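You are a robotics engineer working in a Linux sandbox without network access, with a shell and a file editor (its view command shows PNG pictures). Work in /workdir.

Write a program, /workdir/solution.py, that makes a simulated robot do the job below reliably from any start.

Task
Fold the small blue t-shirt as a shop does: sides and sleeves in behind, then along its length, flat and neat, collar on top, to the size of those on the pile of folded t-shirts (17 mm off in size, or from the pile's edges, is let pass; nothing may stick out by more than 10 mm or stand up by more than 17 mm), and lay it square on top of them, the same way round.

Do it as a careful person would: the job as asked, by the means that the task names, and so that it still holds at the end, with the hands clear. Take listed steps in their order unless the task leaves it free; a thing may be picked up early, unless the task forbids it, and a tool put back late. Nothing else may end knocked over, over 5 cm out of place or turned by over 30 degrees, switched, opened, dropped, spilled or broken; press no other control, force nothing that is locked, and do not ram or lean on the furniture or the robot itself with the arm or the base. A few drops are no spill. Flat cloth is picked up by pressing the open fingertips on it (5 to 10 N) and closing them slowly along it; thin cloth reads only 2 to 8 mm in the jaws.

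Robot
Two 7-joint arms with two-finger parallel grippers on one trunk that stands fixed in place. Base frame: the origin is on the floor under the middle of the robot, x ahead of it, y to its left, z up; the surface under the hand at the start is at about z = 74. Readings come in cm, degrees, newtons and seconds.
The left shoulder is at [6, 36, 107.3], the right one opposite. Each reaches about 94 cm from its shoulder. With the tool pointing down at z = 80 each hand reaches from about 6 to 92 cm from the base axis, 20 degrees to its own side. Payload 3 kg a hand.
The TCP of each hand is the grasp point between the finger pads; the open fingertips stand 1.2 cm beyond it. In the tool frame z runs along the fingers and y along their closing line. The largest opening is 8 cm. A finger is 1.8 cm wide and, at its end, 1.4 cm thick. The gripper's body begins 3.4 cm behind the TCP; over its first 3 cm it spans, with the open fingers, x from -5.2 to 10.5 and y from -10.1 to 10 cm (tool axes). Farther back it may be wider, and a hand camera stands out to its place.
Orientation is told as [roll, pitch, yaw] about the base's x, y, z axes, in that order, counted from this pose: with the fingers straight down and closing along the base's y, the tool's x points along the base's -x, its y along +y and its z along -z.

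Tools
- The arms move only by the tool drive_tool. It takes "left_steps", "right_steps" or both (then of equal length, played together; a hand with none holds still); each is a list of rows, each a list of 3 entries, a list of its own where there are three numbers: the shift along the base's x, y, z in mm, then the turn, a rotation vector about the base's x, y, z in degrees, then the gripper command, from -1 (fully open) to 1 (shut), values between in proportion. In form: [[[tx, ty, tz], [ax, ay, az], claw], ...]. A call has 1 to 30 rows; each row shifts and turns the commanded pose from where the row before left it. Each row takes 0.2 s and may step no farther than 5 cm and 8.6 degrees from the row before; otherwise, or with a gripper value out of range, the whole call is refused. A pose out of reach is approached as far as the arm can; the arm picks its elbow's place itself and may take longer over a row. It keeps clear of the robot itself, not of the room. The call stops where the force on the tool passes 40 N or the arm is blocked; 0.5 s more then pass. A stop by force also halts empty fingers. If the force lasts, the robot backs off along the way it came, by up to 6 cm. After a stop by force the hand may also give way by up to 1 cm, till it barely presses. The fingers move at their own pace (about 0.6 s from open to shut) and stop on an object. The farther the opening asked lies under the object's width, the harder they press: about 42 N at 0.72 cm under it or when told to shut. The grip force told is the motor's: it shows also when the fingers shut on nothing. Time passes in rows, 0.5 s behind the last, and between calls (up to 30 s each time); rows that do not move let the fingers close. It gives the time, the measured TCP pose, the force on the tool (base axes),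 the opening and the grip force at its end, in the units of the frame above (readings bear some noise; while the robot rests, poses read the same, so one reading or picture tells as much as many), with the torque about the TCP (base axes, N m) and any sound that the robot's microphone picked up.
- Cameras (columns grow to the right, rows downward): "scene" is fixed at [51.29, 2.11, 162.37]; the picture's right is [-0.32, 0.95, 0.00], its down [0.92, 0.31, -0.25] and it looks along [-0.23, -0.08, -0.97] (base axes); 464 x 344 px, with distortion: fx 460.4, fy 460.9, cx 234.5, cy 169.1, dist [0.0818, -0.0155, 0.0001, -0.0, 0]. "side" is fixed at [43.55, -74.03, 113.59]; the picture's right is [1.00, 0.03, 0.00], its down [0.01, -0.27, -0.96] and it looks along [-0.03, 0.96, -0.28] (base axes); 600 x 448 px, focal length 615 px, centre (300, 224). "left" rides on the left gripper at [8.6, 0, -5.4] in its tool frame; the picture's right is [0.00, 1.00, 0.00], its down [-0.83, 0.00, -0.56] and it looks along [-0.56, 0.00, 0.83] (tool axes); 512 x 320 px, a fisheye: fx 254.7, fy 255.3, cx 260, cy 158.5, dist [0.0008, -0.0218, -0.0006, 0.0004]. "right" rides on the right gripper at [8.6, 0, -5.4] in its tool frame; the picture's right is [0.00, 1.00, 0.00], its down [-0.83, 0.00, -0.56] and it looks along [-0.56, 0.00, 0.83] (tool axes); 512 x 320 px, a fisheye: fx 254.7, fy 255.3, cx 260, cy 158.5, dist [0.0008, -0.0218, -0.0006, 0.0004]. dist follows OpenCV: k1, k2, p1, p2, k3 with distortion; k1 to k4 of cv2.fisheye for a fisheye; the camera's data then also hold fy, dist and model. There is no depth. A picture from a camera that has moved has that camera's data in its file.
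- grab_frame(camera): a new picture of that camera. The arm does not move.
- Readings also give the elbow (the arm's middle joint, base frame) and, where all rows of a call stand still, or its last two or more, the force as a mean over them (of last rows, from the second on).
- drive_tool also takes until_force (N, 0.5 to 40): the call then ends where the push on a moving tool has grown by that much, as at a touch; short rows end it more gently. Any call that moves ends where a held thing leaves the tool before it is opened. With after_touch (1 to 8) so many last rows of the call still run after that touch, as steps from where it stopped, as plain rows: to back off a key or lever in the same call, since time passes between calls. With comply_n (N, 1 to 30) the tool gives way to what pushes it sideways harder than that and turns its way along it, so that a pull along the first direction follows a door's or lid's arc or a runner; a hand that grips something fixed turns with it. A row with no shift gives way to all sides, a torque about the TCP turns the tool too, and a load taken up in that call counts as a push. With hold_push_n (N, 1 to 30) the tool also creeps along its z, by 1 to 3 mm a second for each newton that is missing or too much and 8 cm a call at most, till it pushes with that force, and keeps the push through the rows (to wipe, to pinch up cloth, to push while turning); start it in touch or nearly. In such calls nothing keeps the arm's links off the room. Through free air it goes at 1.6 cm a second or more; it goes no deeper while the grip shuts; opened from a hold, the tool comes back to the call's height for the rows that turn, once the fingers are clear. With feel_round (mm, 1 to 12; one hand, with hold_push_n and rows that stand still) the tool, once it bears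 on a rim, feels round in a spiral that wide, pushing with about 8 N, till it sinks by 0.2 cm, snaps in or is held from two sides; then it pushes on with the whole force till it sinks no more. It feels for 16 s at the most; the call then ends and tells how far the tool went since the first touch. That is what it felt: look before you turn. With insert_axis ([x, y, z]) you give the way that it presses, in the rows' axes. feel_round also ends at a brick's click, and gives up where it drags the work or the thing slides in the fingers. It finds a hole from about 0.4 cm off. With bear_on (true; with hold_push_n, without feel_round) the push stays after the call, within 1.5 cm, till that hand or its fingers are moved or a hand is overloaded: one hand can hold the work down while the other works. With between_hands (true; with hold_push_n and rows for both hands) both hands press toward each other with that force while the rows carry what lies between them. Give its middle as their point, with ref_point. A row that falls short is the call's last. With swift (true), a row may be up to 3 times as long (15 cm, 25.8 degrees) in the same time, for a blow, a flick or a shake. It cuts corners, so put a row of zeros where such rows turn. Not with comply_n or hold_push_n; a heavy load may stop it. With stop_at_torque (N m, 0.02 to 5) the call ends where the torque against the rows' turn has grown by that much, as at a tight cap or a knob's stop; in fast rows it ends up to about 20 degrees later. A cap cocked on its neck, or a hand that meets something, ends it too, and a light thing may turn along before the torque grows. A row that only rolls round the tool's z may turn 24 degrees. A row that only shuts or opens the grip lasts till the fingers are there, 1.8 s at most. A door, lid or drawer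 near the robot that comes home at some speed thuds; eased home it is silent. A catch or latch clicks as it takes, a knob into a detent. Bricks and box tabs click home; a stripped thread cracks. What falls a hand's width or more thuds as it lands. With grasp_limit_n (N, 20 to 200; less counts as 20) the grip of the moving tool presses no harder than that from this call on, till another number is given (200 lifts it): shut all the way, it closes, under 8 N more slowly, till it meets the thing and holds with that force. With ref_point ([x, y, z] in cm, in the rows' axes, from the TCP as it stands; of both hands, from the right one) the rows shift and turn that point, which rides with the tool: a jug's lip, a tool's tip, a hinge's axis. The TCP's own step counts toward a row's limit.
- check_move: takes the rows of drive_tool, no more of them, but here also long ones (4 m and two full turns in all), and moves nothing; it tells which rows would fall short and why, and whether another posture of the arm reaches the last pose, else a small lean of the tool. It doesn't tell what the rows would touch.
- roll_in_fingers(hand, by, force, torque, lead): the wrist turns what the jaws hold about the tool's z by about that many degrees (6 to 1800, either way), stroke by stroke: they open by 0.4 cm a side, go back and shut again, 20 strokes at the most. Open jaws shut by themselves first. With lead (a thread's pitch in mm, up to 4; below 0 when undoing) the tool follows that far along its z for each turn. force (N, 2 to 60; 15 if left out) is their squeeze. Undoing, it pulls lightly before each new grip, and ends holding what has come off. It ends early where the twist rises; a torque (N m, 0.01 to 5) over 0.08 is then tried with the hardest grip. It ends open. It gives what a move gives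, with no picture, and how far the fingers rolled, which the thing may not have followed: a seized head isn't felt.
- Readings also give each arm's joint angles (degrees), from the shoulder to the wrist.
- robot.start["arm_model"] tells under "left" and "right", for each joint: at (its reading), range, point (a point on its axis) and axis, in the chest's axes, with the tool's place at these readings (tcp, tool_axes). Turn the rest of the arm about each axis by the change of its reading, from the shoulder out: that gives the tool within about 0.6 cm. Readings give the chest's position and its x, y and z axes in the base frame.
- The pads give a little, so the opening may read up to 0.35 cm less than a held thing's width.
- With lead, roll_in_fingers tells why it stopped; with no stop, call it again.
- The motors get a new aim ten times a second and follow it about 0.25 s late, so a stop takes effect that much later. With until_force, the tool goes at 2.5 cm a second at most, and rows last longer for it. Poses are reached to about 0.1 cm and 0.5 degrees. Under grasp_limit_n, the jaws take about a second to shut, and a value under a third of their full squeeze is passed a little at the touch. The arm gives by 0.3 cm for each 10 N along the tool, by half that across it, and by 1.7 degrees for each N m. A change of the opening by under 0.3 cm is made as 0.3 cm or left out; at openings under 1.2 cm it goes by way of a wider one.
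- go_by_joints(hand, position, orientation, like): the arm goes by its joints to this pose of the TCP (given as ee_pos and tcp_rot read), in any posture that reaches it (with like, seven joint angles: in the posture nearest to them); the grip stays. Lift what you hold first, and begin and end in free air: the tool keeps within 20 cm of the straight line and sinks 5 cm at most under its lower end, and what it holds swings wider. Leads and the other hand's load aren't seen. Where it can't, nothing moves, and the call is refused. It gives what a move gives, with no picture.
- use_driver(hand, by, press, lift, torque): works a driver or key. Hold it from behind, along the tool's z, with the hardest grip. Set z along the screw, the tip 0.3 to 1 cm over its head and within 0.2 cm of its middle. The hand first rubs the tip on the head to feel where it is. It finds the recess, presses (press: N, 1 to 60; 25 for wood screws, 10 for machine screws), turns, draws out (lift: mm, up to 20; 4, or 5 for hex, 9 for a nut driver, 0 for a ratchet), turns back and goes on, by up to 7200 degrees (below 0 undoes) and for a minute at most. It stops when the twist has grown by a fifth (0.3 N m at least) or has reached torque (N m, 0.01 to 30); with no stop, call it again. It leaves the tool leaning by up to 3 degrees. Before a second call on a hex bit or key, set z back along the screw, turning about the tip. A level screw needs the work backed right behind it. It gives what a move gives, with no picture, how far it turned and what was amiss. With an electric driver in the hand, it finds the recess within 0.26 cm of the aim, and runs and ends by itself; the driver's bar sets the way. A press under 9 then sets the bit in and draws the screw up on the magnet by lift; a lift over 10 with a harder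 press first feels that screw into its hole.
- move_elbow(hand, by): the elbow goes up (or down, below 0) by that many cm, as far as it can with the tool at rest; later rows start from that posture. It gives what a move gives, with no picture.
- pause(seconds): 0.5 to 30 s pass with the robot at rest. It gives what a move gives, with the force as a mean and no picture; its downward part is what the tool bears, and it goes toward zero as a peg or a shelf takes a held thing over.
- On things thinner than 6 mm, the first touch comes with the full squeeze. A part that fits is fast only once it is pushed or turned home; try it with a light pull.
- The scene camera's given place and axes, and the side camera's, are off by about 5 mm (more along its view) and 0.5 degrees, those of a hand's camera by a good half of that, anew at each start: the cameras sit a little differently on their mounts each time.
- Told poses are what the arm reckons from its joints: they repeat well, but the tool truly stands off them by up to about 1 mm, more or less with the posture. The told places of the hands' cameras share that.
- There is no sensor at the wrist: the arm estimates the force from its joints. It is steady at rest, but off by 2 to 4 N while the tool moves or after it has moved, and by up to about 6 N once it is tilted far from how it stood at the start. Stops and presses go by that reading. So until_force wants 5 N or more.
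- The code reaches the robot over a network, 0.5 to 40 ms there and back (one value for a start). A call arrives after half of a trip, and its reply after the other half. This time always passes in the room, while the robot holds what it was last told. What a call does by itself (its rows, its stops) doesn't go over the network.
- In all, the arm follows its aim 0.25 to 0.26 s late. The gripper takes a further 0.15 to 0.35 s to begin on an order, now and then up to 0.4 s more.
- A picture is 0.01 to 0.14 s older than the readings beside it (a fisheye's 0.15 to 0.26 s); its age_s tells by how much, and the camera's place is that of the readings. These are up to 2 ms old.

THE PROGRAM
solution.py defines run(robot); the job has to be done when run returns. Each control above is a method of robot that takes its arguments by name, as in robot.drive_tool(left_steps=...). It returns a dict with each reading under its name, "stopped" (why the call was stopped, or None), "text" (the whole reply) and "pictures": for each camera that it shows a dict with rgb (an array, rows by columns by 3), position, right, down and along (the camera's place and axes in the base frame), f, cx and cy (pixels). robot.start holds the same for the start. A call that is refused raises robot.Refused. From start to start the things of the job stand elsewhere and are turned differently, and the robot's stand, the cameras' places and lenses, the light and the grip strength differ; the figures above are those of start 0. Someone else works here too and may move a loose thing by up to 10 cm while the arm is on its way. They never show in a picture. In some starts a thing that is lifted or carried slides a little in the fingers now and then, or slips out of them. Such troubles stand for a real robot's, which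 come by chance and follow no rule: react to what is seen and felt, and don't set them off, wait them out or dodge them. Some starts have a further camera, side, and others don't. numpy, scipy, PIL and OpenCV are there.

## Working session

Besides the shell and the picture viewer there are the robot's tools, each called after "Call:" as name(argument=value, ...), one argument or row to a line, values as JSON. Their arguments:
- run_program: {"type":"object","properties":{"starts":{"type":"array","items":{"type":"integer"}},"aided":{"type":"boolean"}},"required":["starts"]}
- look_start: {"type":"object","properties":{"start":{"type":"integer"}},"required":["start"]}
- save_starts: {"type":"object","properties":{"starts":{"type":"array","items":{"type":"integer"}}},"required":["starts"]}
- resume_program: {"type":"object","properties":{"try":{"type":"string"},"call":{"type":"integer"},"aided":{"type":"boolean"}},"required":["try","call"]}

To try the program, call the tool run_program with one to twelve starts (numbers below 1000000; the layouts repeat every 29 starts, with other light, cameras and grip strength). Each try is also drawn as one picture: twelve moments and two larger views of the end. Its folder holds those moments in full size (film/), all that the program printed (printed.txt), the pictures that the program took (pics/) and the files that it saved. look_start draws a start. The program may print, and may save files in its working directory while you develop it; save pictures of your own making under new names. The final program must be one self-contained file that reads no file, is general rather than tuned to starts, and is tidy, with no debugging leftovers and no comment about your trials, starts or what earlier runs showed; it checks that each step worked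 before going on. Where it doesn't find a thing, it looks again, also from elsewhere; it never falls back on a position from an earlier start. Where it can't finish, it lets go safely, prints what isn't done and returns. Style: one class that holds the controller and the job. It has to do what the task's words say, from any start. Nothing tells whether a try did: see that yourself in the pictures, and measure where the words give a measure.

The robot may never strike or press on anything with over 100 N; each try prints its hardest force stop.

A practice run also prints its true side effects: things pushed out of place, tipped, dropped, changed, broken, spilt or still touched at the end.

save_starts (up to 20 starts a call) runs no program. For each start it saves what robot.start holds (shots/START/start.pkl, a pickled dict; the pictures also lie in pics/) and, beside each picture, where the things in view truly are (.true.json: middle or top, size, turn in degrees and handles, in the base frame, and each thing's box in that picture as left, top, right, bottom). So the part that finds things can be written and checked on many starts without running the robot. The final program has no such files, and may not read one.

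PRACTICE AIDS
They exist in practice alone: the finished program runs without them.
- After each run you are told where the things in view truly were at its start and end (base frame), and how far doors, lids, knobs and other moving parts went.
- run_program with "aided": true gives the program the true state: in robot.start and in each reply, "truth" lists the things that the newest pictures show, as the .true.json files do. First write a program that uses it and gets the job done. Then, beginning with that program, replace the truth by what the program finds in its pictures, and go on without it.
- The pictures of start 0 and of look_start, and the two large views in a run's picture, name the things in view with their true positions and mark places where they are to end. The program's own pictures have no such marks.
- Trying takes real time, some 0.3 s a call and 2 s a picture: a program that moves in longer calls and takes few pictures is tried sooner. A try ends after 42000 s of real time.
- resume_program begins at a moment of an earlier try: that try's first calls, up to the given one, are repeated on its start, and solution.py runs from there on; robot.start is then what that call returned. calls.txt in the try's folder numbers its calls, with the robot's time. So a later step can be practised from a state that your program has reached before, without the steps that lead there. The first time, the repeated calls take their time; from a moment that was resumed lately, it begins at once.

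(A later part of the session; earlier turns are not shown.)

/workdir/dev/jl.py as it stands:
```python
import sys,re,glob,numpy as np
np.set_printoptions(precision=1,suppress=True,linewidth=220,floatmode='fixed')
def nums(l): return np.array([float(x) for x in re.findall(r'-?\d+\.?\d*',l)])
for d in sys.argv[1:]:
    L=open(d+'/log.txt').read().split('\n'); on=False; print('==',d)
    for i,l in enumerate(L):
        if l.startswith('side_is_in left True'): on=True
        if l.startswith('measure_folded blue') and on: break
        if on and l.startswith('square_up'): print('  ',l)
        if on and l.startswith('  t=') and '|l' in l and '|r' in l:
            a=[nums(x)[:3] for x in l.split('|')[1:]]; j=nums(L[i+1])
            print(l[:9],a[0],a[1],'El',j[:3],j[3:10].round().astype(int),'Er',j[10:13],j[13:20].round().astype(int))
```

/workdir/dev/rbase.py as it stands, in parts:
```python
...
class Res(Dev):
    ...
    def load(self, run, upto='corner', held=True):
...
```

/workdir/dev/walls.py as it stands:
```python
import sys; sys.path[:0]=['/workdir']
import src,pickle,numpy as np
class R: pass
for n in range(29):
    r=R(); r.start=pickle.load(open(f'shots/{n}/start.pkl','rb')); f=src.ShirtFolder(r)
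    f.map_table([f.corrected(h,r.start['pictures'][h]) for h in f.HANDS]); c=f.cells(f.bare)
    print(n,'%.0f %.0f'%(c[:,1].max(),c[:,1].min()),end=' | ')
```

```bash
cd /workdir; for d in runs/022* runs/023* runs/027* runs/028*; do echo == $d; grep -E '^(steer|T |RED|load|measure_folded)' $d/log.txt | cut -c1-260; done; nproc; ls runs | tail -30 | tr '\n' ' '
```

```text
== runs/022_start123
load 73.98 4.15 23.11 19.18 [ 59.01 -35.2  -30.27] [ 88.28 -26.62   2.37] [23.34 18.87] [ 80.18 -33.6   76.06 -47.59   2.56   1.8    0.  ]
steer 24.5 -0.48 tail [41.09  3.41] pred 2.92 seen 2.54 bias -0.5
T d24 grip [9.88 8.67] com [12.65 12.73] neck [23.73 15.66] q [11.1  6.1 10.8  0.  18.   4.4 26.1  7.5  1.8 19.7 24.2  1.1] heads [ 5.3 17.5 43.1] top 15.0
steer 19.5 0.12 tail [37.69  2.39] pred 1.3 seen 1.97 bias 0.37
T d19 grip [5.66 5.83] com [ 9.79 10.31] neck [20.88 11.85] q [ 6.3  3.8 11.5 -2.5 16.2  3.9 21.9  3.1  1.7 18.  21.1  1. ] heads [-2.3 13.3 35.1] top 15.0
steer 14.5 -0.9 tail [34.71  1.81] pred 1.02 seen 1.27 bias 0.7
T d14 grip [2.56 1.75] com [7.85 7.52] neck [18.24  8.86] q [ 2.6  0.3 12.2 -4.5 12.   3.2 18.2 -0.4  1.1 16.  18.7  0.3] heads [-2.5 18.1 31.4] top 15.0
T d7 grip [-2.84 -3.43] com [3.86 2.9 ] neck [11.88  2.94] q [-2.8 -4.8 11.9 -7.5  9.8  4.8 14.1 -6.   2.9 13.7 12.5  1.6] heads [-3.9  7.3 17.9] top 14.8
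measure_folded blue [ 59.2  -35.87 -32.29] [23.   19.63]
T end grip [-2.7  -0.05] com [-0.43 -0.26] neck [11.46 -1.4 ] q [-11.2  -8.5   4.8 -10.8   8.9   5.1  10.1 -10.6   4.8  11.    8.6   5.9] heads [-5.7 -0.9 -1.3] top 7.3
== runs/023_start114
load 73.98 4.15 23.06 19.12 [ 60.9  -34.81   3.59] [ 85.69 -12.86   1.66] [22.68 19.56] [ 77.88 -19.93  76.06 -48.39   2.67   1.97   0.  ]
steer 24.5 0.08 tail [40.85  0.62] pred -0.52 seen 0.68 bias 1.56
T d24 grip [9.66 9.  ] com [12.65 12.77] neck [23.47 13.19] q [11.   5.8 10.3  2.4 21.4  5.2 23.5  3.9  0.9 22.  22.3  0.7] heads [-8.8  2.7 28.7] top 15.1
steer 19.5 -1.66 tail [36.98  0.9 ] pred 0.48 seen 0.4 bias 1.45
T d19 grip [7.12 4.37] com [10.63  9.23] neck [21.49 10.86] q [ 8.9  1.7 10.1 -0.6 16.3  5.1 22.2  1.3  0.9 19.  19.9  0.7] heads [-1.6 10.4 33. ] top 15.1
steer 14.5 -1.56 tail [34.08  0.73] pred 0.19 seen 0.3 bias 1.61
T d14 grip [3.3  1.11] com [8.35 7.01] neck [18.8   8.25] q [ 4.1 -0.5 13.4 -2.2 14.   5.1 18.5 -1.3  0.8 17.  17.8  0.7] heads [-3.2 11.3 23.4] top 15.1
T d7 grip [-2.16 -4.06] com [3.71 3.17] neck [11.65  4.  ] q [-1.4 -5.7 13.  -7.6  9.5  5.3 13.9 -5.8  2.4 12.8 13.3  1.3] heads [-0.5 10.6 22.2] top 14.8
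measure_folded blue [ 61.52 -34.64   4.63] [22.87 20.16]
T end grip [-2.79 -0.05] com [-0.58  0.72] neck [11.15  1.11] q [ -9.9  -9.2   5.4 -11.2   9.4   4.8  10.8  -9.3   4.5   9.9  11.    5.5] heads [-0.3  4.3  3.9] top 7.5
== runs/027_start114
load 73.98 4.15 23.06 19.12 [ 60.9  -34.81   3.59] [ 85.69 -12.86   1.66] [22.68 19.56] [ 77.88 -19.93  76.06 -48.39   2.67   1.97   0.  ]
steer 24.5 0.08 tail [40.54  0.86] pred -0.52 seen 1.07 bias 2.06
steer 19.5 -2.22 tail [36.88  0.89] pred 0.72 seen 0.45 bias 1.7
steer 14.5 -1.82 tail [34.03  0.65] pred 0.19 seen 0.39 bias 1.97
T d14 grip [3.47 0.92] com [8.54 6.81] neck [18.89  8.05] q [ 4.6 -0.9 11.9 -2.  13.9  5.2 18.6 -1.5  0.8 17.2 17.6  0.7] heads [-2.8 11.  24.1] top 15.1
T d9 grip [-1.12 -2.28] com [6.5  5.68] neck [16.84  6.62] q [-0.3 -3.9  5.8 -3.8 13.1  2.4 17.1 -2.1  1.  16.6 15.4  1.2] heads [ 5.9  6.4 11.6] top 7.6
RED [-0.41 -0.19] 0.0
T d4 grip [-5.21 -5.06] com [2.71 3.01] neck [11.3   2.71] q [-4.3 -6.7  5.9 -7.5 11.3  4.3 13.1 -5.6  1.6 12.6 12.4  1.1] heads [ 3.6  3.1 10.1] top 7.6
RED [-2.56 -1.71] 0.0
measure_folded blue [ 60.46 -34.79   4.97] [21.   19.73]
T end grip [-2.74 -0.13] com [-0.67  0.82] neck [9.55 1.27] q [-10.   -9.2   5.5 -11.1   9.2   4.1  10.4  -8.8   3.7   9.5  11.    4. ] heads [1.1 5.  3.3] top 7.1
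RED [-2.56 -1.71] 0.0
== runs/028_start123
load 73.98 4.15 23.11 19.18 [ 59.01 -35.2  -30.27] [ 88.28 -26.62   2.37] [23.34 18.87] [ 80.18 -33.6   76.06 -47.59   2.56   1.8    0.  ]
steer 24.5 -0.48 tail [41.22  3.11] pred 2.92 seen 2.53 bias -0.5
steer 19.5 0.12 tail [37.69  2.32] pred 1.3 seen 2.14 bias 0.59
steer 14.5 -1.16 tail [34.62  1.74] pred 1.11 seen 1.36 bias 0.9
T d14 grip [2.73 1.64] com [7.9  7.43] neck [18.29  8.78] q [ 2.7  0.2 12.2 -4.5 11.9  3.3 18.3 -0.4  1.2 16.  18.7  0.3] heads [-2.3 18.4 31.4] top 15.1
T d9 grip [-1.41 -2.04] com [6.38 5.7 ] neck [16.29  6.29] q [-1.8 -2.8  5.5 -4.8 11.8  1.  16.7 -2.2  0.8 16.2 15.8  1. ] heads [ 1.9 10.7 11.5] top 7.5
T d4 grip [-5.57 -4.81] com [3.1  2.21] neck [12.38  1.72] q [-6.  -5.7  5.5 -7.3 10.6  2.5 13.  -7.   1.7 14.1 11.1  1.9] heads [-3.9  1.6  4.4] top 7.5
RED [-2.71 -2.09] -6.0
measure_folded blue [ 58.44 -35.7  -33.94] [21.38 18.84]
T end grip [-2.69 -0.02] com [-0.29 -0.29] neck [10.24 -1.31] q [-11.2  -8.4   4.8 -10.6   8.9   4.8  10.1 -10.2   4.1  10.9   8.5   4.5] heads [-5.1 -1.1 -2. ] top 7.1
RED [-2.71 -2.09] -6.0
2
017_start93 017_start94 018_start106 018_start112 018_start114 018_start119 018_start122 018_start123 018_start127 018_start129 018_start133 018_start140 018_start87 018_start88 019_start1 019_start30 019_start36 019_start59 019_start61 019_start65 019_start88 020_start114 021_start123 022_start123 023_start114 024_start114 025_start123 026_start114 027_start114 028_start123 
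```

```bash
cd /workdir; python dev/walls.py; echo; cat dev/layouts.py | head -40; grep -h -E 'STOP' runs/018_*/log.txt runs/017_*/log.txt | cut -c1-420 | head -30
```

```text
0 55 -84 | 1 70 -69 | 2 50 -85 | 3 71 -68 | 4 60 -78 | 5 66 -74 | 6 65 -74 | 7 70 -70 | 8 60 -78 | 9 56 -84 | 10 66 -74 | 11 66 -74 | 12 70 -69 | 13 70 -69 | 14 55 -83 | 15 56 -84 | 16 51 -85 | 17 55 -83 | 18 60 -78 | 19 66 -73 | 20 56 -83 | 21 60 -79 | 22 61 -79 | 23 55 -84 | 24 66 -73 | 25 56 -83 | 26 56 -84 | 27 70 -67 | 28 60 -77 | 
LAYOUTS = [(27.4, 2.9, -9.6, 37.5, -51.8, -5.0), (29.9, 15.8, -2.4, 42.2, -36.5, -29.0), (27.6, -10.0, -2.4, 53.0, -50.2, -13.0), (30.4, 15.4, -7.5, 42.9, -31.1, -24.0), (31.3, 3.7, -2.0, 50.8, -43.1, -10.0), (32.8, 10.6, 2.6, 51.0, -31.2, 18.0), (30.4, 12.5, -14.3, 53.9, -33.4, 28.0), (37.5, 12.6, 11.7, 59.4, -35.4, -31.0), (34.4, -1.3, -1.6, 54.1, -39.0, 26.0), (25.6, -8.6, 7.1, 44.1, -41.2, -5.0), (29.1, 8.6, 1.8, 40.0, -41.6, -1.0), (29.8, 17.6, -16.0, 49.8, -40.1, -21.0), (25.9, 7.9, 12.1, 50.1, -36.8, 11.0), (27.3, 20.3, -7.9, 38.6, -29.9, 11.0), (32.7, -5.0, -1.4, 46.3, -40.3, -11.0), (33.9, -1.8, 6.5, 44.4, -49.2, 28.0), (26.4, -3.0, -8.1, 48.4, -56.6, -1.0), (26.2, -5.5, 1.9, 45.8, -50.6, -23.0), (34.0, 8.3, 0.3, 59.5, -39.7, -14.0), (37.3, 5.7, -1.0, 62.0, -37.5, 6.0), (24.2, 1.2, 0.3, 39.1, -43.6, -7.0), (32.8, 9.7, -13.2, 55.3, -45.4, 12.0), (33.0, 4.6, -3.8, 48.0, -40.6, 16.0), (23.2, -7.2, 2.2, 52.7, -48.4, 15.0), (20.1, 6.7, 0.2, 51.4, -38.6, 34.0), (31.7, 7.9, -21.1, 51.5, -50.7, 6.0), (35.4, 1.3, -0.8, 57.0, -43.8, -2.0), (36.0, 14.2, 3.1, 61.4, -34.7, 2.0), (23.9, -3.6, 6.7, 45.5, -37.0, -1.0)]
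STOP {'left': array([  34.98,   13.1 ,   77.35, -109.25,    0.  ,    0.  ,    0.  ]), 'right': array([30.68, -1.27, 77.35, 70.75,  0.  ,  0.  ,  0.  ])} stopped in row 3 (left hand): the arm was blocked; the commanded pose is now the measured one a turn about the tool's z of: [180.0, -180.0] / right joints allow a turn about the tool's z of: [150.0, -170.0] / the left forearm leant on something, up to 110 N / chest p
STOP {'left': array([ 60.  ,  36.76, 101.15,   0.  ,   0.  ,   0.  ,   4.  ]), 'right': array([ 37.4 ,   4.43,  99.58, -17.96, -11.42,   3.7 ,   4.  ])} stopped in row 5 (left hand): the arm was blocked; the commanded pose is now the measured one low a turn about the tool's z of: [10.0, -200.0] / right joints allow a turn about the tool's z of: [150.0, -230.0] / the left forearm leant on something, up to 38 N / chest
STOP {'left': array([ 42.71,  31.19,  87.95, -85.84,   0.  ,   0.  ,   3.21]), 'right': array([38.  , -2.33, 87.61, 51.74, -2.45,  0.79,  3.21])} stopped in row 2 (left hand): the arm was blocked (forearm on something outside); the commanded pose is now the measured one llow a turn about the tool's z of: [20.0, -200.0] / right joints allow a turn about the tool's z of: [150.0, -230.0] / the left forearm leant on some
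STOP {'left': array([ 42.71,  31.19,  87.95, -85.84,   0.  ,   0.  ,   3.21]), 'right': array([38.  , -2.33, 87.61, 51.74, -2.45,  0.79,  3.21])} stopped in row 4 (left hand): the arm was blocked (forearm on something outside); the commanded pose is now the measured one a turn about the tool's z of: [160.0, -200.0] / right joints allow a turn about the tool's z of: [140.0, -230.0] / the left forearm leant on somethin
STOP {'left': array([  39.5 ,   30.14,   94.49, -102.  ,    0.22,    0.06,    3.  ])} stopped in row 3 (left hand): the arm was blocked (forearm on something outside); the commanded pose is now the measured one llow a turn about the tool's z of: [160.0, -200.0] / the left forearm leant on something, up to 75 N / chest position: [0.01, 0.02, 107.29] / chest axes: [[1.0, 0.0, 0.0], [0.0, 1.0, -0.0002], [0.0, 0.0002, 1.
STOP {'left': array([  39.5 ,   30.14,   88.49, -102.  ,    0.22,    0.06,    3.  ])} stopped in row 4 (left hand): the arm was blocked (forearm on something outside); the commanded pose is now the measured one  a turn about the tool's z of: [160.0, -200.0] / the left forearm leant on something, up to 21 N / chest position: [0.0, -0.05, 107.29] / chest axes: [[1.0, 0.0, 0.0001], [0.0, 1.0, 0.0006], [-0.0001, -0.0006,
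STOP {'left': array([  39.5 ,   30.14,   94.49, -102.  ,    0.22,    0.06,    3.  ])} stopped in row 3 (left hand): the arm was blocked (forearm on something outside); the commanded pose is now the measured one  turn about the tool's z of: [160.0, -200.0] / the left forearm leant on something, up to 44 N / chest position: [0.02, 0.03, 107.29] / chest axes: [[1.0, 0.0, -0.0001], [0.0, 1.0, -0.0003], [0.0001, 0.0003, 1
STOP {'left': array([ 60.  ,  33.44, 101.18,   0.  ,   0.  ,   0.  ,   4.  ]), 'right': array([ 33.61,   0.74,  99.61,  -7.85, -11.89,   1.64,   4.  ])} stopped in row 8 (left hand): the arm was blocked (forearm on something outside); the commanded pose is now the measured one turn about the tool's z of: [180.0, -180.0] / right joints allow a turn about the tool's z of: [150.0, -180.0] / the left forearm leant on som
STOP {'left': array([ 44.77,  27.9 ,  89.55, -68.63,   0.  ,   0.  ,   3.31]), 'right': array([38.  , -6.57, 89.07, 53.57, -3.66,  0.5 ,  3.31])} stopped in row 3 (left hand): the arm was blocked (forearm on something outside); the commanded pose is now the measured one urn about the tool's z of: [180.0, -180.0] / right joints allow a turn about the tool's z of: [150.0, -180.0] / the left forearm leant on something, 
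STOP {'left': array([ 64.76,  21.96,  95.17, -98.69,   0.  ,   0.  ,   4.6 ]), 'right': array([60.22, -7.7 , 95.17, 81.31,  0.  ,  0.  ,  4.6 ])} a hand fell short , approached as far as the arm can: row 1 (row 1: the arm would meet the other arm; short by 2.6 cm and 0.0 degrees) / left joints allow a turn about the tool's z of: [10.0, -90.0] / right joints allow a turn about the tool's z of: [90.0, -40.0] / chest po
STOP {'left': array([65.46, 20.38, 83.9 , -8.69,  0.  ,  0.  ,  8.  ]), 'right': array([41.73, -4.49, 83.9 , -8.69,  0.  ,  0.  ,  8.  ])} a hand fell short ach, approached as far as the arm can: row 1 (row 1: the arm would meet the other arm; short by 2.5 cm and 0.0 degrees) / left joints allow a turn about the tool's z of: [0.0, -70.0] / right joints allow a turn about the tool's z of: [100.0, 0.0] / chest position
STOP {'left': array([65.46, 20.38, 83.9 , -8.69,  0.  ,  0.  ,  8.  ]), 'right': array([41.73, -4.49, 83.9 , -8.69,  0.  ,  0.  ,  8.  ])} a hand fell short ch, approached as far as the arm can: row 1 (row 1: the arm would meet the other arm; short by 2.5 cm and 0.0 degrees) / left joints allow a turn about the tool's z of: [0.0, -70.0] / right joints allow a turn about the tool's z of: [100.0, 0.0] / chest position:
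STOP {'right': array([41.68,  9.07, 92.81, -8.6 ,  0.14,  0.28,  3.  ])} a hand fell short reach, approached as far as the arm can: row 6 (row 6: the arm would meet the other arm; short by 3.0 cm and 0.0 degrees) / right joints allow a turn about the tool's z of: [60.0, -150.0] / chest position: [0.02, 0.01, 107.3] / chest axes: [[1.0, 0.0, -0.0001], [0.0, 1.0, 0.0], [0.0001, 0.0, 1.0]]
STOP {'right': array([41.68,  9.07, 92.81, -8.6 ,  0.14,  0.28,  3.  ])} a hand fell short each, approached as far as the arm can: row 2 (row 2: the arm would meet the other arm; short by 2.9 cm and 0.0 degrees) / right joints allow a turn about the tool's z of: [60.0, -10.0] / chest position: [0.01, 0.01, 107.3] / chest axes: [[1.0, 0.0, 0.0], [0.0, 1.0, 0.0], [0.0, 0.0, 1.0]]
STOP {'right': array([41.68,  9.07, 92.81, -8.6 ,  0.14,  0.28,  3.  ])} a hand fell short each, approached as far as the arm can: row 2 (row 2: the arm would meet the other arm; short by 3.0 cm and 0.0 degrees) / right joints allow a turn about the tool's z of: [60.0, -100.0] / chest position: [0.01, 0.01, 107.3] / chest axes: [[1.0, 0.0, 0.0], [0.0, 1.0, 0.0], [0.0, 0.0, 1.0]]
STOP {'left': array([ 64.55,  22.39,  95.14, -98.03,   0.  ,   0.  ,   4.6 ]), 'right': array([60.36, -7.32, 95.14, 81.97,  0.  ,  0.  ,  4.6 ])} stopped in row 2 (left hand): the arm was blocked (arm near the other arm); the commanded pose is now the measured one sp_force: 0.1 / right_joint angles: [47.1, 26.5, 5.2, 120.1, -4.7, 33.4, 63.6] / right_elbow: [20.1, -19.79, 131.91] / right hand out of reach, approached 
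STOP {'left': array([65.42, 24.16, 83.94, -8.03,  0.  ,  0.  ,  8.  ]), 'right': array([41.66, -7.84, 83.94, -8.03,  0.  ,  0.  ,  8.  ])} a hand fell short  approached as far as the arm can: row 1 (row 1: the arm would meet the other arm; short by 3.1 cm and 0.0 degrees) / left joints allow a turn about the tool's z of: [0.0, -100.0] / right joints allow a turn about the tool's z of: [100.0, 0.0] / chest position: [
STOP {'left': array([65.42, 24.16, 83.94, -8.03,  0.  ,  0.  ,  8.  ]), 'right': array([41.66, -7.84, 83.94, -8.03,  0.  ,  0.  ,  8.  ])} a hand fell short , approached as far as the arm can: row 1 (row 1: the arm would meet the other arm; short by 3.1 cm and 0.0 degrees) / left joints allow a turn about the tool's z of: [0.0, -100.0] / right joints allow a turn about the tool's z of: [100.0, 0.0] / chest position: 
STOP {'right': array([41.56,  9.02, 92.69, -7.9 ,  0.18, -0.13,  3.  ])} a hand fell short , approached as far as the arm can: row 6 (row 6: the arm would meet the other arm; short by 2.9 cm and 0.0 degrees) / right joints allow a turn about the tool's z of: [60.0, -70.0] / chest position: [-0.01, 0.02, 107.3] / chest axes: [[1.0, 0.0, -0.0001], [0.0, 1.0, -0.0001], [0.0001, 0.0001, 1.0]] / stops so far: 1
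STOP {'right': array([41.56,  9.02, 92.69, -7.9 ,  0.18, -0.13,  3.  ])} a hand fell short ch, approached as far as the arm can: row 2 (row 2: the arm would meet the other arm; short by 2.9 cm and 0.0 degrees) / right joints allow a turn about the tool's z of: [60.0, -200.0] / chest position: [-0.01, 0.01, 107.3] / chest axes: [[1.0, 0.0, 0.0], [0.0, 1.0, 0.0], [0.0, 0.0, 1.0]] / stops so far: 1
STOP {'right': array([41.56,  9.02, 92.69, -7.9 ,  0.18, -0.13,  3.  ])} a hand fell short , approached as far as the arm can: row 2 (row 2: the arm would meet the other arm; short by 3.0 cm and 0.0 degrees) / right joints allow a turn about the tool's z of: [60.0, -250.0] / chest position: [-0.01, 0.01, 107.3] / chest axes: [[1.0, 0.0, 0.0], [0.0, 1.0, 0.0], [0.0, 0.0, 1.0]] / stops so far: 1
STOP {'left': array([  66.48,   21.62,   95.17, -104.86,    0.  ,    0.  ,    4.6 ]), 'right': array([58.78, -7.38, 95.17, 75.14,  0.  ,  0.  ,  4.6 ])} a hand fell short  reach, approached as far as the arm can: row 1 (row 1: the arm would meet the other arm; short by 1.0 cm and 0.0 degrees) / left joints allow a turn about the tool's z of: [0.0, -40.0] / right joints allow a turn about the tool's z of: [70.0, -190.
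STOP {'left': array([ 65.53,  20.69,  83.9 , -14.86,   0.  ,   0.  ,   8.  ]), 'right': array([ 42.33,  -3.68,  83.9 , -14.86,   0.  ,   0.  ,   8.  ])} a hand fell short h, approached as far as the arm can: row 1 (row 1: the arm would meet the other arm; short by 0.9 cm and 0.0 degrees) / left joints allow a turn about the tool's z of: [10.0, -20.0] / right joints allow a turn about the tool's z of: [70.0, -170.0] /
STOP {'left': array([ 65.53,  20.69,  83.9 , -14.86,   0.  ,   0.  ,   8.  ]), 'right': array([ 42.33,  -3.68,  83.9 , -14.86,   0.  ,   0.  ,   8.  ])} a hand fell short ach, approached as far as the arm can: row 1 (row 1: the arm would meet the other arm; short by 0.6 cm and 0.0 degrees) / left joints allow a turn about the tool's z of: [10.0, -10.0] / right joints allow a turn about the tool's z of: [70.0, -120.0]
STOP {'right': array([ 42.31,   9.12,  92.76, -15.  ,   0.1 ,  -0.03,   3.  ])} a hand fell short approached as far as the arm can: row 6 (row 6: the arm would meet the other arm; short by 3.0 cm and 0.0 degrees) / right joints allow a turn about the tool's z of: [50.0, -170.0] / chest position: [-0.01, 0.01, 107.3] / chest axes: [[1.0, 0.0, 0.0], [0.0, 1.0, 0.0], [0.0, 0.0, 1.0]]
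STOP {'right': array([ 42.31,   9.12,  92.76, -15.  ,   0.1 ,  -0.03,   3.  ])} a hand fell short ach, approached as far as the arm can: row 2 (row 2: the arm would meet the other arm; short by 3.0 cm and 0.0 degrees) / right joints allow a turn about the tool's z of: [50.0, -170.0] / chest position: [-0.01, 0.01, 107.3] / chest axes: [[1.0, 0.0, 0.0], [0.0, 1.0, 0.0], [0.0, 0.0, 1.0]]
STOP {'right': array([ 42.31,   9.12,  92.76, -15.  ,   0.1 ,  -0.03,   3.  ])} a hand fell short ach, approached as far as the arm can: row 2 (row 2: the arm would meet the other arm; short by 3.0 cm and 0.0 degrees) / right joints allow a turn about the tool's z of: [50.0, -170.0] / chest position: [-0.01, 0.01, 107.3] / chest axes: [[1.0, 0.0, 0.0], [0.0, 1.0, 0.0], [0.0, 0.0, 1.0]]
STOP {'right': array([ 70.26,   9.  ,  83.59, -11.34,   0.  ,   0.  ,   3.  ]), 'left': array([37.56,  2.28, 83.29, -1.34,  0.  ,  0.  ,  3.  ])} a hand fell short  / right_grasp_force: 0.1 / right_joint angles: [40.4, 64.6, -5.0, 59.1, -5.5, 48.9, 53.4] / right_elbow: [30.91, -15.7, 113.4] / left joints allow a turn about the tool's z of: [80.0, -120.0] / right joints allow a turn about the tool's z of: [0.0, -280.0
STOP {'left': array([  66.54,   21.87,   95.17, -105.45,    0.  ,    0.  ,    4.6 ]), 'right': array([58.55, -7.04, 95.17, 74.55,  0.  ,  0.  ,  4.6 ])} stopped in row 2 (left hand): the arm was blocked (arm near the other arm); the commanded pose is now the measured one right_grasp_force: 0.1 / right_joint angles: [42.3, 28.9, 10.2, 116.5, -8.8, 35.5, 73.8] / right_elbow: [21.6, -19.9, 130.98] / right hand out of re
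STOP {'left': array([ 65.44,  21.01,  83.9 , -15.45,   0.  ,   0.  ,   8.  ]), 'right': array([ 42.3 ,  -3.31,  83.9 , -15.45,   0.  ,   0.  ,   8.  ])} stopped in row 2 (left hand): the arm was blocked (arm near the other arm); the commanded pose is now the measured one  / right_grasp_force: 0.0 / right_joint angles: [41.5, 27.4, 10.2, 119.0, -8.7, 34.4, 73.0] / right_elbow: [21.31, -20.5, 131.6] / right hand out of
```

```bash
cd /workdir; python dev/jl.py runs/018_start112 runs/018_start88 2>/dev/null | cut -c1-200; echo; grep -A1 -E '^  t=' runs/019_start59/log.txt | grep -v '^--' | cut -c1-230 | head -44
```

```text
== runs/018_start112
  t=77.9  [64.4 11.3 95.3] [ 53.9 -16.9  95.2] El [ 26.0  33.3 133.0] [ -4  25  29 107 -15  52 -77] Er [ 15.7 -32.1 138.2] [ 24   4  -2 133   1  43 -49]
   square_up [ 30.76   7.52 -19.25] [18.15 18.99]
  t=82.1  [72.9  0.8 75.5] [ 67.8 -13.4  75.5] El [ 38.0  29.6 106.7] [ -2  84  61  56 -65  74 -62] Er [ 32.9 -25.8 122.8] [ 21  47  -2  97   6  39 -56]
  t=85.0  [70.7  1.6 75.6] [ 65.6 -12.6  75.6] El [ 38.5  32.9 108.6] [ -7  80  61  67 -66  70 -57] Er [ 32.0 -25.4 124.0] [ 22  45  -2 102   6  37 -54]
  t=86.7  [69.0  2.2 83.0] [ 63.8 -12.1  82.7] El [ 38.0  36.9 114.0] [-15  72  65  81 -66  69 -52] Er [ 28.0 -26.0 129.3] [ 26  33  -3 110   4  37 -51]
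  t=89.0  [52.9  7.4 93.0] [48.1 -7.1 92.6] El [ 30.8  48.1 124.8] [-43  55  83 122 -61  67 -39] Er [ 15.6 -29.4 137.8] [ 35   6   0 134   0  39 -37]
  t=90.9  [47.1  8.6 92.4] [42.8 -5.2 91.8] El [ 27.8  49.6 127.4] [-51  50  87 134 -60  61 -36] Er [ 13.5 -29.8 138.5] [ 37   3   2 141   0  36 -31]
  t=94.6  [38.9 11.7 87.3] [34.4 -2.5 87.0] El [ 15.6  35.7 138.5] [-58   9  90 154 -20  27 -58] Er [ 13.0 -28.3 138.3] [ 42   4   8 149  -1  27 -20]
  t=95.7  [35.0 12.9 77.4] [30.6 -1.2 77.4] El [ 24.6  34.5 134.1] [-10  22  36 154 -59  15 -28] Er [ 17.9 -21.9 134.2] [ 48  20   5 149  -9  11 -10]
  t=98.4  [32.5 13.9 84.4] [28.0 -0.4 84.4] El [ 15.7  37.9 138.4] [-67  12  98 164 -35  21 -46] Er [ 12.6 -26.6 137.9] [ 48   6   9 153  -3  22 -10]
  t=100.0 [37.5 28.1 84.3] [37.0 -2.2 84.3] El [ 13.0  47.4 137.1] [-96  21  96 165 -52  28 -60] Er [ 16.0 -26.1 136.8] [ 41  11   6 145  -3  24 -22]
  t=101.7 [37.5 28.5 84.3] [37.2 -2.1 84.4] El [ 12.8  46.3 137.6] [-98  19  98 166 -49  26 -63] Er [ 16.1 -26.1 136.8] [ 41  11   6 145  -3  24 -22]
  t=102.9 [39.5 30.1 85.5] [38.0 -2.4 85.4] El [ 11.9  47.3 137.4] [-102   21  100  164  -48   28  -59] Er [ 15.8 -26.6 137.0] [ 40  10   6 144   0  26 -18]
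== runs/018_start88
  t=85.8  [37.3 14.9 82.7] [61.0  9.8 82.6] El [ 15.8  31.3 138.1] [  6   5  26 160  -9  16  38] Er [ 28.5 -18.1 122.8] [38 47  2 85 -2 48 44]
  t=89.0  [40.2  9.5 83.6] [64.2  6.0 83.7] El [ 18.0  30.2 137.1] [ 11  10  25 150 -12  21  47] Er [ 29.5 -19.9 123.2] [34 46  3 85 -3 49 36]
  t=93.5  [60.9 22.8 95.1] [61.4 -7.0 95.1] El [ 20.5  35.0 136.5] [ -9  12  23 123  -6  46 -71] Er [ 24.3 -30.1 133.7] [  9  22  20 109  -9  51 -58]
   square_up [31.08  7.11  1.5 ] [19.24 19.13]
  t=96.9  [72.9 15.6 75.4] [73.4  0.8 75.5] El [ 36.9  34.1 117.8] [ -3  58  25  82 -26  50 -59] Er [ 36.1 -24.1 111.4] [ 17  69  17  58 -12  56 -61]
  t=103.7 [70.7 15.5 75.6] [71.1  0.8 75.6] El [ 36.3  35.1 119.5] [ -5  55  27  89 -29  47 -56] Er [ 35.4 -23.3 113.6] [ 20  65  15  64 -14  56 -57]
  t=104.7 [68.7 15.4 83.1] [69.2  0.7 82.9] El [ 32.9  35.8 125.9] [ -8  42  29 100 -28  45 -54] Er [ 33.2 -24.6 121.2] [ 18  51  15  80 -15  51 -54]
  t=106.4 [51.5 14.6 93.3] [52.2 -0.2 92.9] El [ 16.6  33.6 138.1] [-19   6  44 136  -7  40 -59] Er [ 21.4 -28.3 135.0] [ 16  18  22 119 -10  45 -48]
  t=108.6 [32.4 13.7 77.4] [33.5 -1.1 77.3] El [ 21.9  31.0 135.4] [  7  16  21 159 -50   8 -11] Er [ 21.3 -23.7 133.4] [ 33  23  15 145 -24  14 -23]
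  t=111.0 [29.8 13.5 84.3] [30.8 -1.2 84.3] El [  6.6  29.2 139.2] [ -6  -9  56 168  23  18 -61] Er [ 14.9 -27.5 137.6] [ 27   8  26 151  -9  22 -30]
  t=115.4 [ 60.1  39.5 101.1] [37.9  6.6 99.5] El [ 15.7  37.5 138.4] [-35   3  31 124  -2  53  -2] Er [ 14.8 -27.8 137.7] [ 26   7  25 120   6  61  45]
   square_up [ 39.05   7.07 182.68] [19.45 19.48]

  t=2.4  |l [62.41, 13.46, 101.52] err[-0.03  0.06  0.01] F[-1.1, 2.5, 0.0] o4.00 g0 |r [37.77, -11.79, 101.54] err[0.04 0.07 0.03] F[0.4, 0.3, -2.3] o4.00 g0
    J [23.91, 30.61, 134.11] [11.8, 20.4, 11.3, 97.6, -3.4, 74.3, 4.8] [3.72, -35.4, 139.91] [23.0, -17.8, 10.3, 144.9, 14.3, 61.1, 43.8]
  t=6.7  |l [64.01, 11.9, 95.15] err[-0.02  0.11 -0.05] F[0.5, -0.2, 0.6] o4.60 g0 |r [54.13, -16.5, 95.17] err[-0.01  0.03 -0.03] F[0.7, 2.5, -1.1] o4.62 g0
    J [25.11, 32.11, 133.49] [2.6, 22.6, 21.7, 108.0, -10.3, 51.3, -80.1] [15.99, -32.0, 138.11] [21.9, 4.6, 0.2, 132.1, -0.2, 43.3, -48.6]
  t=10.1  |l [72.78, 0.83, 78.16] err[-0.01  0.04 -0.04] F[1.0, 0.7, 2.7] o4.60 g0 |r [67.8, -13.36, 78.2] err[-0.04  0.01  0.  ] F[0.8, 1.3, 1.8] o4.62 g0
    J [36.39, 26.31, 114.21] [12.4, 64.0, 20.5, 64.2, -7.4, 57.0, -82.7] [32.19, -26.59, 124.31] [19.6, 43.9, 0.1, 97.8, 3.8, 41.5, -54.0]
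  t=12.3  |l [70.53, 1.63, 78.18] err[-0.09  0.08 -0.02] F[1.1, 0.6, -1.2] o0.00 g29 |r [65.62, -12.61, 78.23] err[-0.05  0.01  0.03] F[1.0, 2.0, -2.7] o0.00 g26
    J [35.9, 27.39, 117.2] [10.5, 58.6, 21.0, 74.9, -7.3, 51.8, -82.2] [31.3, -26.4, 125.49] [20.6, 41.4, 0.4, 102.6, 3.7, 39.1, -52.8]
  t=13.3  |l [68.76, 2.2, 85.79] err[-0.13  0.05 -0.04] F[-0.2, 0.5, 0.2] o0.00 g29 |r [63.91, -11.98, 85.86] err[-0.03  0.03  0.03] F[-1.0, 1.9, 0.5] o0.00 g27
    J [33.2, 29.21, 124.0] [7.2, 45.6, 23.3, 88.0, -6.2, 48.0, -81.1] [27.02, -27.01, 130.6] [23.5, 29.8, -1.0, 110.1, 1.0, 40.0, -48.9]
  t=15.6  |l [53.24, 7.65, 95.71] err[ 0.09  0.01 -0.02] F[-0.1, 0.5, -0.2] o0.00 g30 |r [48.28, -6.54, 95.66] err[ 0.07 -0.02 -0.07] F[-0.2, 0.7, -2.0] o0.00 g27
    J [18.5, 32.39, 137.19] [-4.4, 9.9, 33.3, 127.0, 9.3, 43.2, -87.4] [14.38, -30.3, 138.3] [30.8, 3.6, 4.1, 132.5, -0.1, 43.9, -35.8]
  t=18.3  |l [35.67, 13.81, 80.42] err[-0.02  0.07  0.02] F[0.3, -0.3, 0.6] o0.00 g30 |r [30.65, -0.4, 80.35] err[-0.09  0.02 -0.05] F[1.2, 0.1, 1.2] o0.00 g27
    J [18.4, 30.8, 137.1] [1.3, 10.8, 36.1, 160.2, 34.1, 8.9, -106.0] [16.49, -23.79, 135.7] [44.6, 15.1, 9.1, 149.3, -7.9, 15.9, -9.8]
  t=20.2  |l [33.05, 14.59, 87.42] err[-0.09 -0.04  0.02] F[0.7, -0.4, -1.6] o3.00 g0 |r [28.09, 0.47, 87.32] err[-0.1  -0.   -0.08] F[0.9, 2.2, -1.2] o3.00 g0
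    J [4.09, 29.42, 139.2] [-7.1, -14.4, 49.6, 164.7, 49.4, 29.3, -112.1] [11.0, -28.31, 138.6] [45.1, 1.7, 13.5, 151.7, -0.3, 26.5, -11.8]
  t=22.7  |l [51.89, 12.09, 97.32] err[-0.13  0.05 -0.08] F[0.6, 0.2, 0.2] o3.00 g0 |r [46.93, -10.03, 97.39] err[-0.15  0.09 -0.01] F[-0.2, 2.8, -0.4] o3.00 g0
    J [15.29, 33.3, 138.51] [-30.1, 4.2, 57.8, 131.3, -4.8, 46.7, -78.2] [11.6, -32.5, 139.3] [31.6, -3.0, 0.7, 137.8, 0.3, 45.2, -38.6]
  t=26.8  |l [59.88, 32.06, 101.12] err[-0.12  0.06 -0.08] F[0.4, 0.3, 2.0] o3.90 g0
    J [15.81, 36.51, 138.49] [-36.6, 3.5, 41.1, 124.6, -2.8, 52.9, 6.0]
  t=30.8  |l [56.75, 14.0, 101.49] err[-0.05  0.05 -0.02] F[-1.0, 1.4, 0.8] o3.90 g0 |r [36.79, -15.2, 101.44] err[-0.12  0.06 -0.07] F[-0.3, 0.2, -0.9] o4.00 g0
    J [21.39, 36.23, 136.1] [-26.0, 16.8, 52.4, 111.1, -10.1, 70.6, 21.7] [2.3, -37.4, 139.7] [27.5, -21.4, 3.1, 148.4, 10.1, 62.7, 34.0]
  t=34.3  |l [58.56, 12.67, 95.08] err[-0.08  0.03 -0.12] F[0.7, 1.0, 2.4] o4.50 g0 |r [53.76, -16.91, 95.1] err[-0.12  0.06 -0.1 ] F[-0.3, -0.8, -0.9] o4.60 g0
    J [24.8, 40.31, 133.69] [-35.3, 27.3, 62.9, 118.7, -30.8, 52.7, -54.5] [15.6, -31.91, 138.2] [28.1, 4.1, -6.3, 132.8, 0.6, 43.5, -59.4]
  t=36.0  |l [58.57, 12.7, 95.11] err[-0.07  0.06 -0.09] F[-0.2, 0.8, 0.7] o4.50 g0
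    J [20.71, 31.68, 136.1] [7.0, 13.7, 17.4, 120.2, -5.5, 47.1, -71.5]
  t=39.1  |l [69.09, 3.35, 78.08] err[-0.11  0.   -0.12] F[1.0, -0.4, 2.3] o4.50 g0 |r [66.65, -11.4, 78.09] err[-0.17  0.06 -0.11] F[1.6, 1.4, -1.8] o4.60 g0
    J [35.4, 28.91, 119.59] [7.8, 54.1, 21.6, 84.6, -6.8, 45.0, -73.4] [31.39, -24.59, 124.48] [25.3, 43.7, -3.9, 98.4, 7.1, 41.5, -64.0]
  t=41.4  |l [66.84, 3.76, 78.09] err[-0.09  0.05 -0.11] F[0.6, 1.0, 0.5] o0.00 g28 |r [64.43, -11.05, 78.11] err[-0.11  0.04 -0.09] F[2.1, 0.6, -0.8] o0.00 g26
    J [34.7, 29.49, 121.39] [6.8, 50.6, 22.1, 91.6, -6.6, 41.5, -72.8] [30.4, -24.6, 125.69] [26.2, 41.0, -3.6, 103.6, 7.1, 38.9, -63.1]
  t=42.3  |l [65.01, 3.99, 85.69] err[-0.11 -0.02 -0.14] F[-0.2, -0.4, 0.1] o0.00 g28 |r [62.66, -10.81, 85.69] err[-0.08 -0.01 -0.14] F[-0.6, 0.9, -0.9] o0.00 g26
    J [31.09, 30.69, 127.5] [4.3, 38.2, 24.6, 102.2, -5.3, 39.4, -71.4] [26.11, -25.7, 131.0] [29.0, 29.0, -5.2, 111.9, 4.0, 39.2, -59.4]
  t=44.6  |l [48.59, 6.73, 95.62] err[-0.07  0.08 -0.11] F[1.0, 1.6, 0.0] o0.00 g28 |r [46.24, -8.16, 95.62] err[-0.04 -0.   -0.11] F[-0.4, 0.7, 0.7] o0.00 g26
    J [14.61, 31.7, 138.49] [-4.1, 3.0, 36.5, 135.6, 15.0, 38.3, -78.3] [12.61, -31.4, 138.99] [35.9, -0.4, -1.2, 137.7, 0.3, 42.7, -46.3]
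  t=47.2  |l [30.24, 9.66, 80.31] err[-0.16  0.07 -0.09] F[0.2, -0.1, -0.2] o0.00 g28 |r [27.88, -5.14, 80.36] err[-0.14  0.08 -0.04] F[0.7, 3.2, -0.7] o0.00 g26
    J [17.1, 28.42, 137.11] [10.0, 11.4, 42.0, 162.4, 48.6, 1.8, -96.7] [14.68, -25.79, 137.11] [44.6, 9.7, 8.4, 159.1, -6.4, 11.3, -21.6]
  t=49.1  |l [27.55, 10.15, 87.41] err[-0.18  0.13 -0.06] F[0.5, 0.2, -1.0] o3.00 g0 |r [25.21, -4.79, 87.32] err[-0.14 -0.   -0.08] F[0.6, 2.7, -1.5] o3.00 g0
    J [3.62, 31.71, 139.59] [18.1, -13.5, 36.1, 166.8, 41.1, 26.3, -83.1] [7.51, -31.71, 139.6] [46.2, -6.9, 13.1, 162.4, 4.5, 24.2, -25.7]
  t=51.0  |l [47.4, 10.96, 97.38] err[-0.08  0.12 -0.02] F[-1.3, 0.1, -1.0] o3.00 g0 |r [45.01, -11.95, 97.35] err[-0.09  0.02 -0.05] F[-0.1, 3.3, -2.2] o3.00 g0
    J [11.0, 31.61, 139.3] [-3.3, -3.8, 34.5, 137.9, 3.0, 45.2, -70.3] [9.91, -34.21, 139.71] [38.6, -7.2, -7.0, 142.7, -1.1, 44.6, -48.4]
  t=54.1  |l [59.84, 32.09, 101.07] err[-0.16  0.09 -0.13] F[0.1, -1.1, 1.0] o4.02 g0
    J [15.69, 35.79, 138.49] [-16.9, 2.9, 21.2, 124.6, -1.1, 53.0, 5.1]
```

```bash
cd /workdir; cp src.py dev/src_v5.py; (time python dev/mock.py) 2>&1 | cut -c1-200 | grep -v '^The shirt' | tail -90
cat > dev/wallgap.py <<'E'
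import pickle,numpy as np
from scipy.spatial.transform import Rotation as Ro
W=[55,70,50,70,60,65,65,70,60,55,65,65,70,70,55,55,50,55,60,65,55,60,60,55,65,55,55,70,60]
for n in range(29):
    best={}
    for tag,rows in pickle.load(open(f'/tmp/calls{n}.pkl','rb')):
        for l,r in rows:
            R=Ro.from_quat(l[3:]); y=max((l[:3]+R.apply((x,y,z)))[1] for x in(-10.5,5.2) for y in (-10,10) for z in (3.4,10))
            best[tag]=max(best.get(tag,(0,0)),(round(y,1),round(l[1],1)))
    k=max(best,key=best.get); print(n,W[n],'gap %.1f'%(W[n]-best[k][0]),k,*best[k],end=' | ')
E
python dev/wallgap.py
```

```text
    stage [ 65.1 -34.3  -7. ] bend -2
0 t=116 cpu 5 far 65.3pinch 60.0letgo2 near 24.0after 24.0carry gap 5.0 pinch ARMS pinch2:15.0 turn02:15.0
    better 0 [30.  15.7 -2.3] 2.2 -> [28.5 14.2 -2.3] 0.1
    better 2 [28.4 14.1 -2.3] 5.6 -> [33.1 11.2 -6.3] 0.0
    stage [ 74.6 -31.8 -31. ] bend -2
1 t=131 cpu 6 far 66.4pinch 69.0letgo2 near 24.0after 19.2letgo1 gap 4.7 letgo2 ARMS letgo22:14.4 turn02:15.0
    better 2 [ 27.6 -10.1  -2.4] 4.4 -> [29.2 -4.1 -6.4] 0.0
    stage [ 75.4 -31.7  45. ] bend 58
2 t=118 cpu 6 far 68.9pinch 63.6slide near 27.5after 24.0letgo2 gap 4.7 letgo2 ARMS letgo22:14.4 pinch2:15.0 turn02:15.0
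    better 2 [30.4 15.3 -7.5] 3.9 -> [ 33.6  13.8 -11.5] 0.0
    stage [ 74.7 -23.6 -26. ] bend -2
3 t=121 cpu 5 far 67.4pinch 69.1letgo2 near 24.0after 20.0letgo1 gap 4.7 letgo2 ARMS letgo22:14.5 turn02:15.0
    stage [ 79.9 -28.2 -12.1] bend -2
4 t=114 cpu 5 far 65.8pinch 68.7slide near 24.3after 26.6letgo1 gap 5.0 pinch ARMS letgo22:15.0 pinch2:15.0 turn02:15.0
    better 0 [32.9 10.5  2.6] 2.3 -> [32.9  6.   2.6] 0.0
    stage [69.6 -4.3 16. ] bend -2
5 t=122 cpu 6 far 64.9pinch 69.5pinch near 24.0after 29.3letgo1 gap 5.0 turn0 ARMS letgo22:15.0 turn02:15.0
    better 0 [ 30.4  12.4 -14.3] 0.0 -> [ 30.4  16.9 -14.3] 0.0
    better 2 [ 30.4  16.9 -14.3] 3.7 -> [ 33.9  16.9 -18.3] 0.0
    stage [67.6 -3.7 26. ] bend -2
6 t=125 cpu 6 far 67.9pinch 69.0letgo2 near 24.0after 35.0letgo1 gap 4.9 letgo2 ARMS slide0:14.1 after1:14.7 letgo22:14.9 after2:14.9 turn02:15.0
    better 0 [37.6 12.5 11.7] 9.4 -> [34.1  6.7 -0.3] 0.0
    stage [ 89.3 -27.8  -3. ] bend 28
7 t=127 cpu 7 far 66.9pinch 69.5pinch near 24.0after 30.6letgo1 gap 5.0 turn0 ARMS letgo22:15.0 turn02:15.0
    better 0 [34.5 -1.4 -1.6] 0.0 -> [36.   0.1 -1.6] 0.0
    stage [68.8 -9.8 24. ] bend -2
8 t=121 cpu 5 far 69.8pinch 69.2pinch near 25.7after 28.6after gap 5.0 pinch ARMS letgo22:14.5 turn02:15.0
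    better 2 [25.6 -8.7  7.1] 5.8 -> [28.6 -5.7  7.1] 0.0
    stage [ 71.7 -23.7  -7. ] bend -2
9 t=121 cpu 5 far 63.0pinch 64.4pinch near 27.9after 24.0letgo2 gap 4.8 letgo2 ARMS letgo22:14.3 turn02:15.0
    better 2 [29.1  8.5  1.8] 2.1 -> [30.6  7.   1.8] 0.0
    stage [ 66.3 -22.2  -2.9] bend -2
10 t=123 cpu 7 far 62.7pinch 69.1pinch near 24.0letgo2 23.8letgo1 gap 4.8 letgo2 ARMS letgo22:14.5 pinch2:15.0 turn02:15.0
    better 2 [ 29.8  17.5 -15.9] 4.3 -> [ 33.3  16.  -19.9] 0.0
    stage [ 78.9 -28.7  -3.1] bend 18
11 t=121 cpu 6 far 67.9pinch 68.3letgo2 near 24.0letgo2 24.0letgo1 gap 4.9 letgo2 ARMS after1:14.6 letgo22:14.8 after2:14.6 turn02:15.0
    better 2 [25.9  7.8 12.1] 6.8 -> [27.8  1.8 16.1] 0.1
    stage [ 71.9 -12.4   9. ] bend -2
12 t=120 cpu 5 far 55.5pinch 69.5pinch near 24.0after 28.3letgo1 gap 5.0 pinch ARMS letgo22:15.0 pinch2:15.0 turn02:15.0
    better 0 [27.3 20.2 -7.9] 5.0 -> [28.8 15.7 -7.9] 0.0
    better 2 [28.8 15.8 -7.9] 5.4 -> [ 33.6  14.4 -11.9] 0.0
    stage [60.4 -5.5  8.9] bend -2
13 t=126 cpu 5 far 67.3pinch 69.0letgo2 near 24.0after 20.8letgo1 gap 4.7 letgo2 ARMS letgo22:14.4 pinch2:15.0 turn02:15.0
    stage [ 75.6 -25.9 -13.1] bend -2
14 t=113 cpu 5 far 69.2pinch 65.5pinch near 27.7after 24.0letgo1 gap 5.0 pinch ARMS letgo22:15.0 pinch2:15.0 turn02:15.0
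    stage [ 58.1 -19.5  26. ] bend -2
15 t=112 cpu 5 far 66.7pinch 69.6pinch near 26.2after 29.0after gap 5.0 pinch ARMS letgo21:13.9 letgo22:15.0 pinch2:15.0 turn02:15.0
    stage [ 74.7 -37.2  -2.9] bend -2
16 t=115 cpu 4 far 66.7pinch 63.3slide near 26.8after 24.0letgo2 gap 4.4 letgo2 ARMS letgo22:13.5 pinch2:15.0 turn02:15.0
    better 2 [26.2 -5.6  1.9] 3.1 -> [27.7 -4.1  1.9] 0.0
    stage [ 72.5 -37.7  20.1] bend 43
17 t=121 cpu 5 far 64.0pinch 62.4pinch near 27.1after 24.0letgo2 gap 4.7 letgo2 ARMS letgo22:14.2 turn02:15.0
    better 2 [34.   8.2  0.3] 2.5 -> [34.   2.2  0.3] 0.0
    stage [ 88.5 -25.6  -6. ] bend 8
18 t=121 cpu 5 far 68.0pinch 69.2pinch near 24.9after 31.4letgo2 gap 5.0 pinch ARMS letgo21:14.7 letgo22:15.0 pinch2:15.0 turn02:15.0
    stage [ 85.8 -15.1   4. ] bend -2
19 t=113 cpu 6 far 69.6pinch 71.6pinch near 24.0after 32.7after gap 5.0 turn0 ARMS letgo21:13.3 letgo22:13.8 turn02:15.0
    better 2 [24.2  1.1  0.3] 3.3 -> [28.7  1.1  0.3] 0.0
    stage [ 67.3 -27.1  -8.9] bend -2
20 t=121 cpu 5 far 63.5pinch 64.6pinch near 24.7after 22.8letgo1 gap 5.0 pinch ARMS letgo22:15.0 pinch2:15.0 turn02:15.0
    stage [ 76.6 -20.6  10. ] bend -2
21 t=113 cpu 5 far 68.4pinch 67.0letgo2 near 24.0letgo2 31.8after gap 5.0 pinch ARMS after1:15.0 letgo22:13.5 turn02:15.0
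    stage [ 67.5 -14.4  14.1] bend -2
22 t=112 cpu 5 far 67.7pinch 68.1pinch near 24.3after 29.0letgo1 gap 5.0 pinch ARMS letgo22:15.0 pinch2:15.0 turn02:15.0
    better 2 [23.2 -7.3  2.2] 9.3 -> [27.7 -4.3  2.2] 0.0
    stage [ 72.7 -22.5  13. ] bend -2
23 t=119 cpu 5 far 64.0pinch 62.7slide near 27.2after 24.0letgo2 gap 4.6 letgo2 ARMS letgo22:14.0 turn02:15.0
    better 2 [20.1  6.6  0.3] 13.9 -> [27.6  3.5  4.3] 0.0
    stage [61.9 -7.6 32. ] bend -2
24 t=121 cpu 7 far 60.1pinch 66.4pinch near 24.0after 28.9letgo2 gap 4.4 slide ARMS pinch2:15.0 turn02:15.0
    stage [ 75.3 -28.3   4. ] bend -2
25 t=114 cpu 5 far 69.8pinch 64.3slide near 24.0after 29.3after gap 4.9 after ARMS after1:13.7 pinch1:14.5 turn11:14.5 letgo22:12.6 after2:13.5 turn02:15.0
    stage [ 83.6 -24.9  -3.9] bend -2
26 t=114 cpu 5 far 69.3pinch 69.3pinch near 25.2after 29.3after gap 5.0 pinch ARMS letgo22:14.9 pinch2:15.0 turn02:15.0
    better 0 [36.1 14.1  3.1] 7.3 -> [36.   5.2 -0.9] 0.4
    stage [ 86.7 -14.    0.1] bend -2
27 t=125 cpu 6 far 69.1pinch 70.4pinch near 24.1after 31.5after gap 5.0 turn0 ARMS letgo21:14.8 letgo22:14.5 turn02:15.0
    better 2 [23.9 -3.7  6.7] 5.0 -> [28.4 -3.7  6.7] 0.0
    stage [ 71.8 -17.6  -2.9] bend -2
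28 t=120 cpu 5 far 62.2pinch 64.9pinch near 26.8after 24.0letgo2 gap 5.0 pinch ARMS letgo22:15.0 pinch2:15.0 turn02:15.0

real	2m36.825s
user	2m2.410s
sys	0m29.040s
0 55 gap 9.9 after 45.1 31.8 | 1 70 gap 16.5 after 53.5 39.6 | 2 50 gap 10.8 after 39.2 26.0 | 3 70 gap 15.9 after 54.1 40.3 | 4 60 gap 13.2 after 46.8 33.5 | 5 65 gap 15.3 after 49.7 36.5 | 6 65 gap 10.0 after 55.0 40.6 | 7 70 gap 19.8  50.2 40.2 | 8 60 gap 16.7 after 43.3 30.0 | 9 55 gap 16.4 after 38.6 26.4 | 10 65 gap 14.4 after 50.6 37.4 | 11 65 gap 10.3 after 54.7 40.4 | 12 70 gap 20.3 pinch 49.7 39.0 | 13 70 gap 15.7 after 54.3 40.0 | 14 55 gap 16.1 after 38.9 25.6 | 15 55 gap 12.7 after 42.3 29.2 | 16 50 gap 10.6 after 39.4 26.1 | 17 55 gap 15.5 after 39.5 26.3 | 18 60 gap 14.4 after 45.6 32.3 | 19 65 gap 16.1 after 48.9 35.7 | 20 55 gap 10.5 after 44.5 31.2 | 21 60 gap 8.4 after 51.6 37.7 | 22 60 gap 12.5 after 47.5 34.2 | 23 55 gap 15.7 after 39.3 26.1 | 24 65 gap 17.7 after 47.3 35.0 | 25 55 gap 6.1 after 48.9 34.9 | 26 55 gap 10.4 after 44.6 31.3 | 27 70 gap 21.5 after 48.5 35.2 | 28 60 gap 19.6 after 40.4 28.1 | 
```

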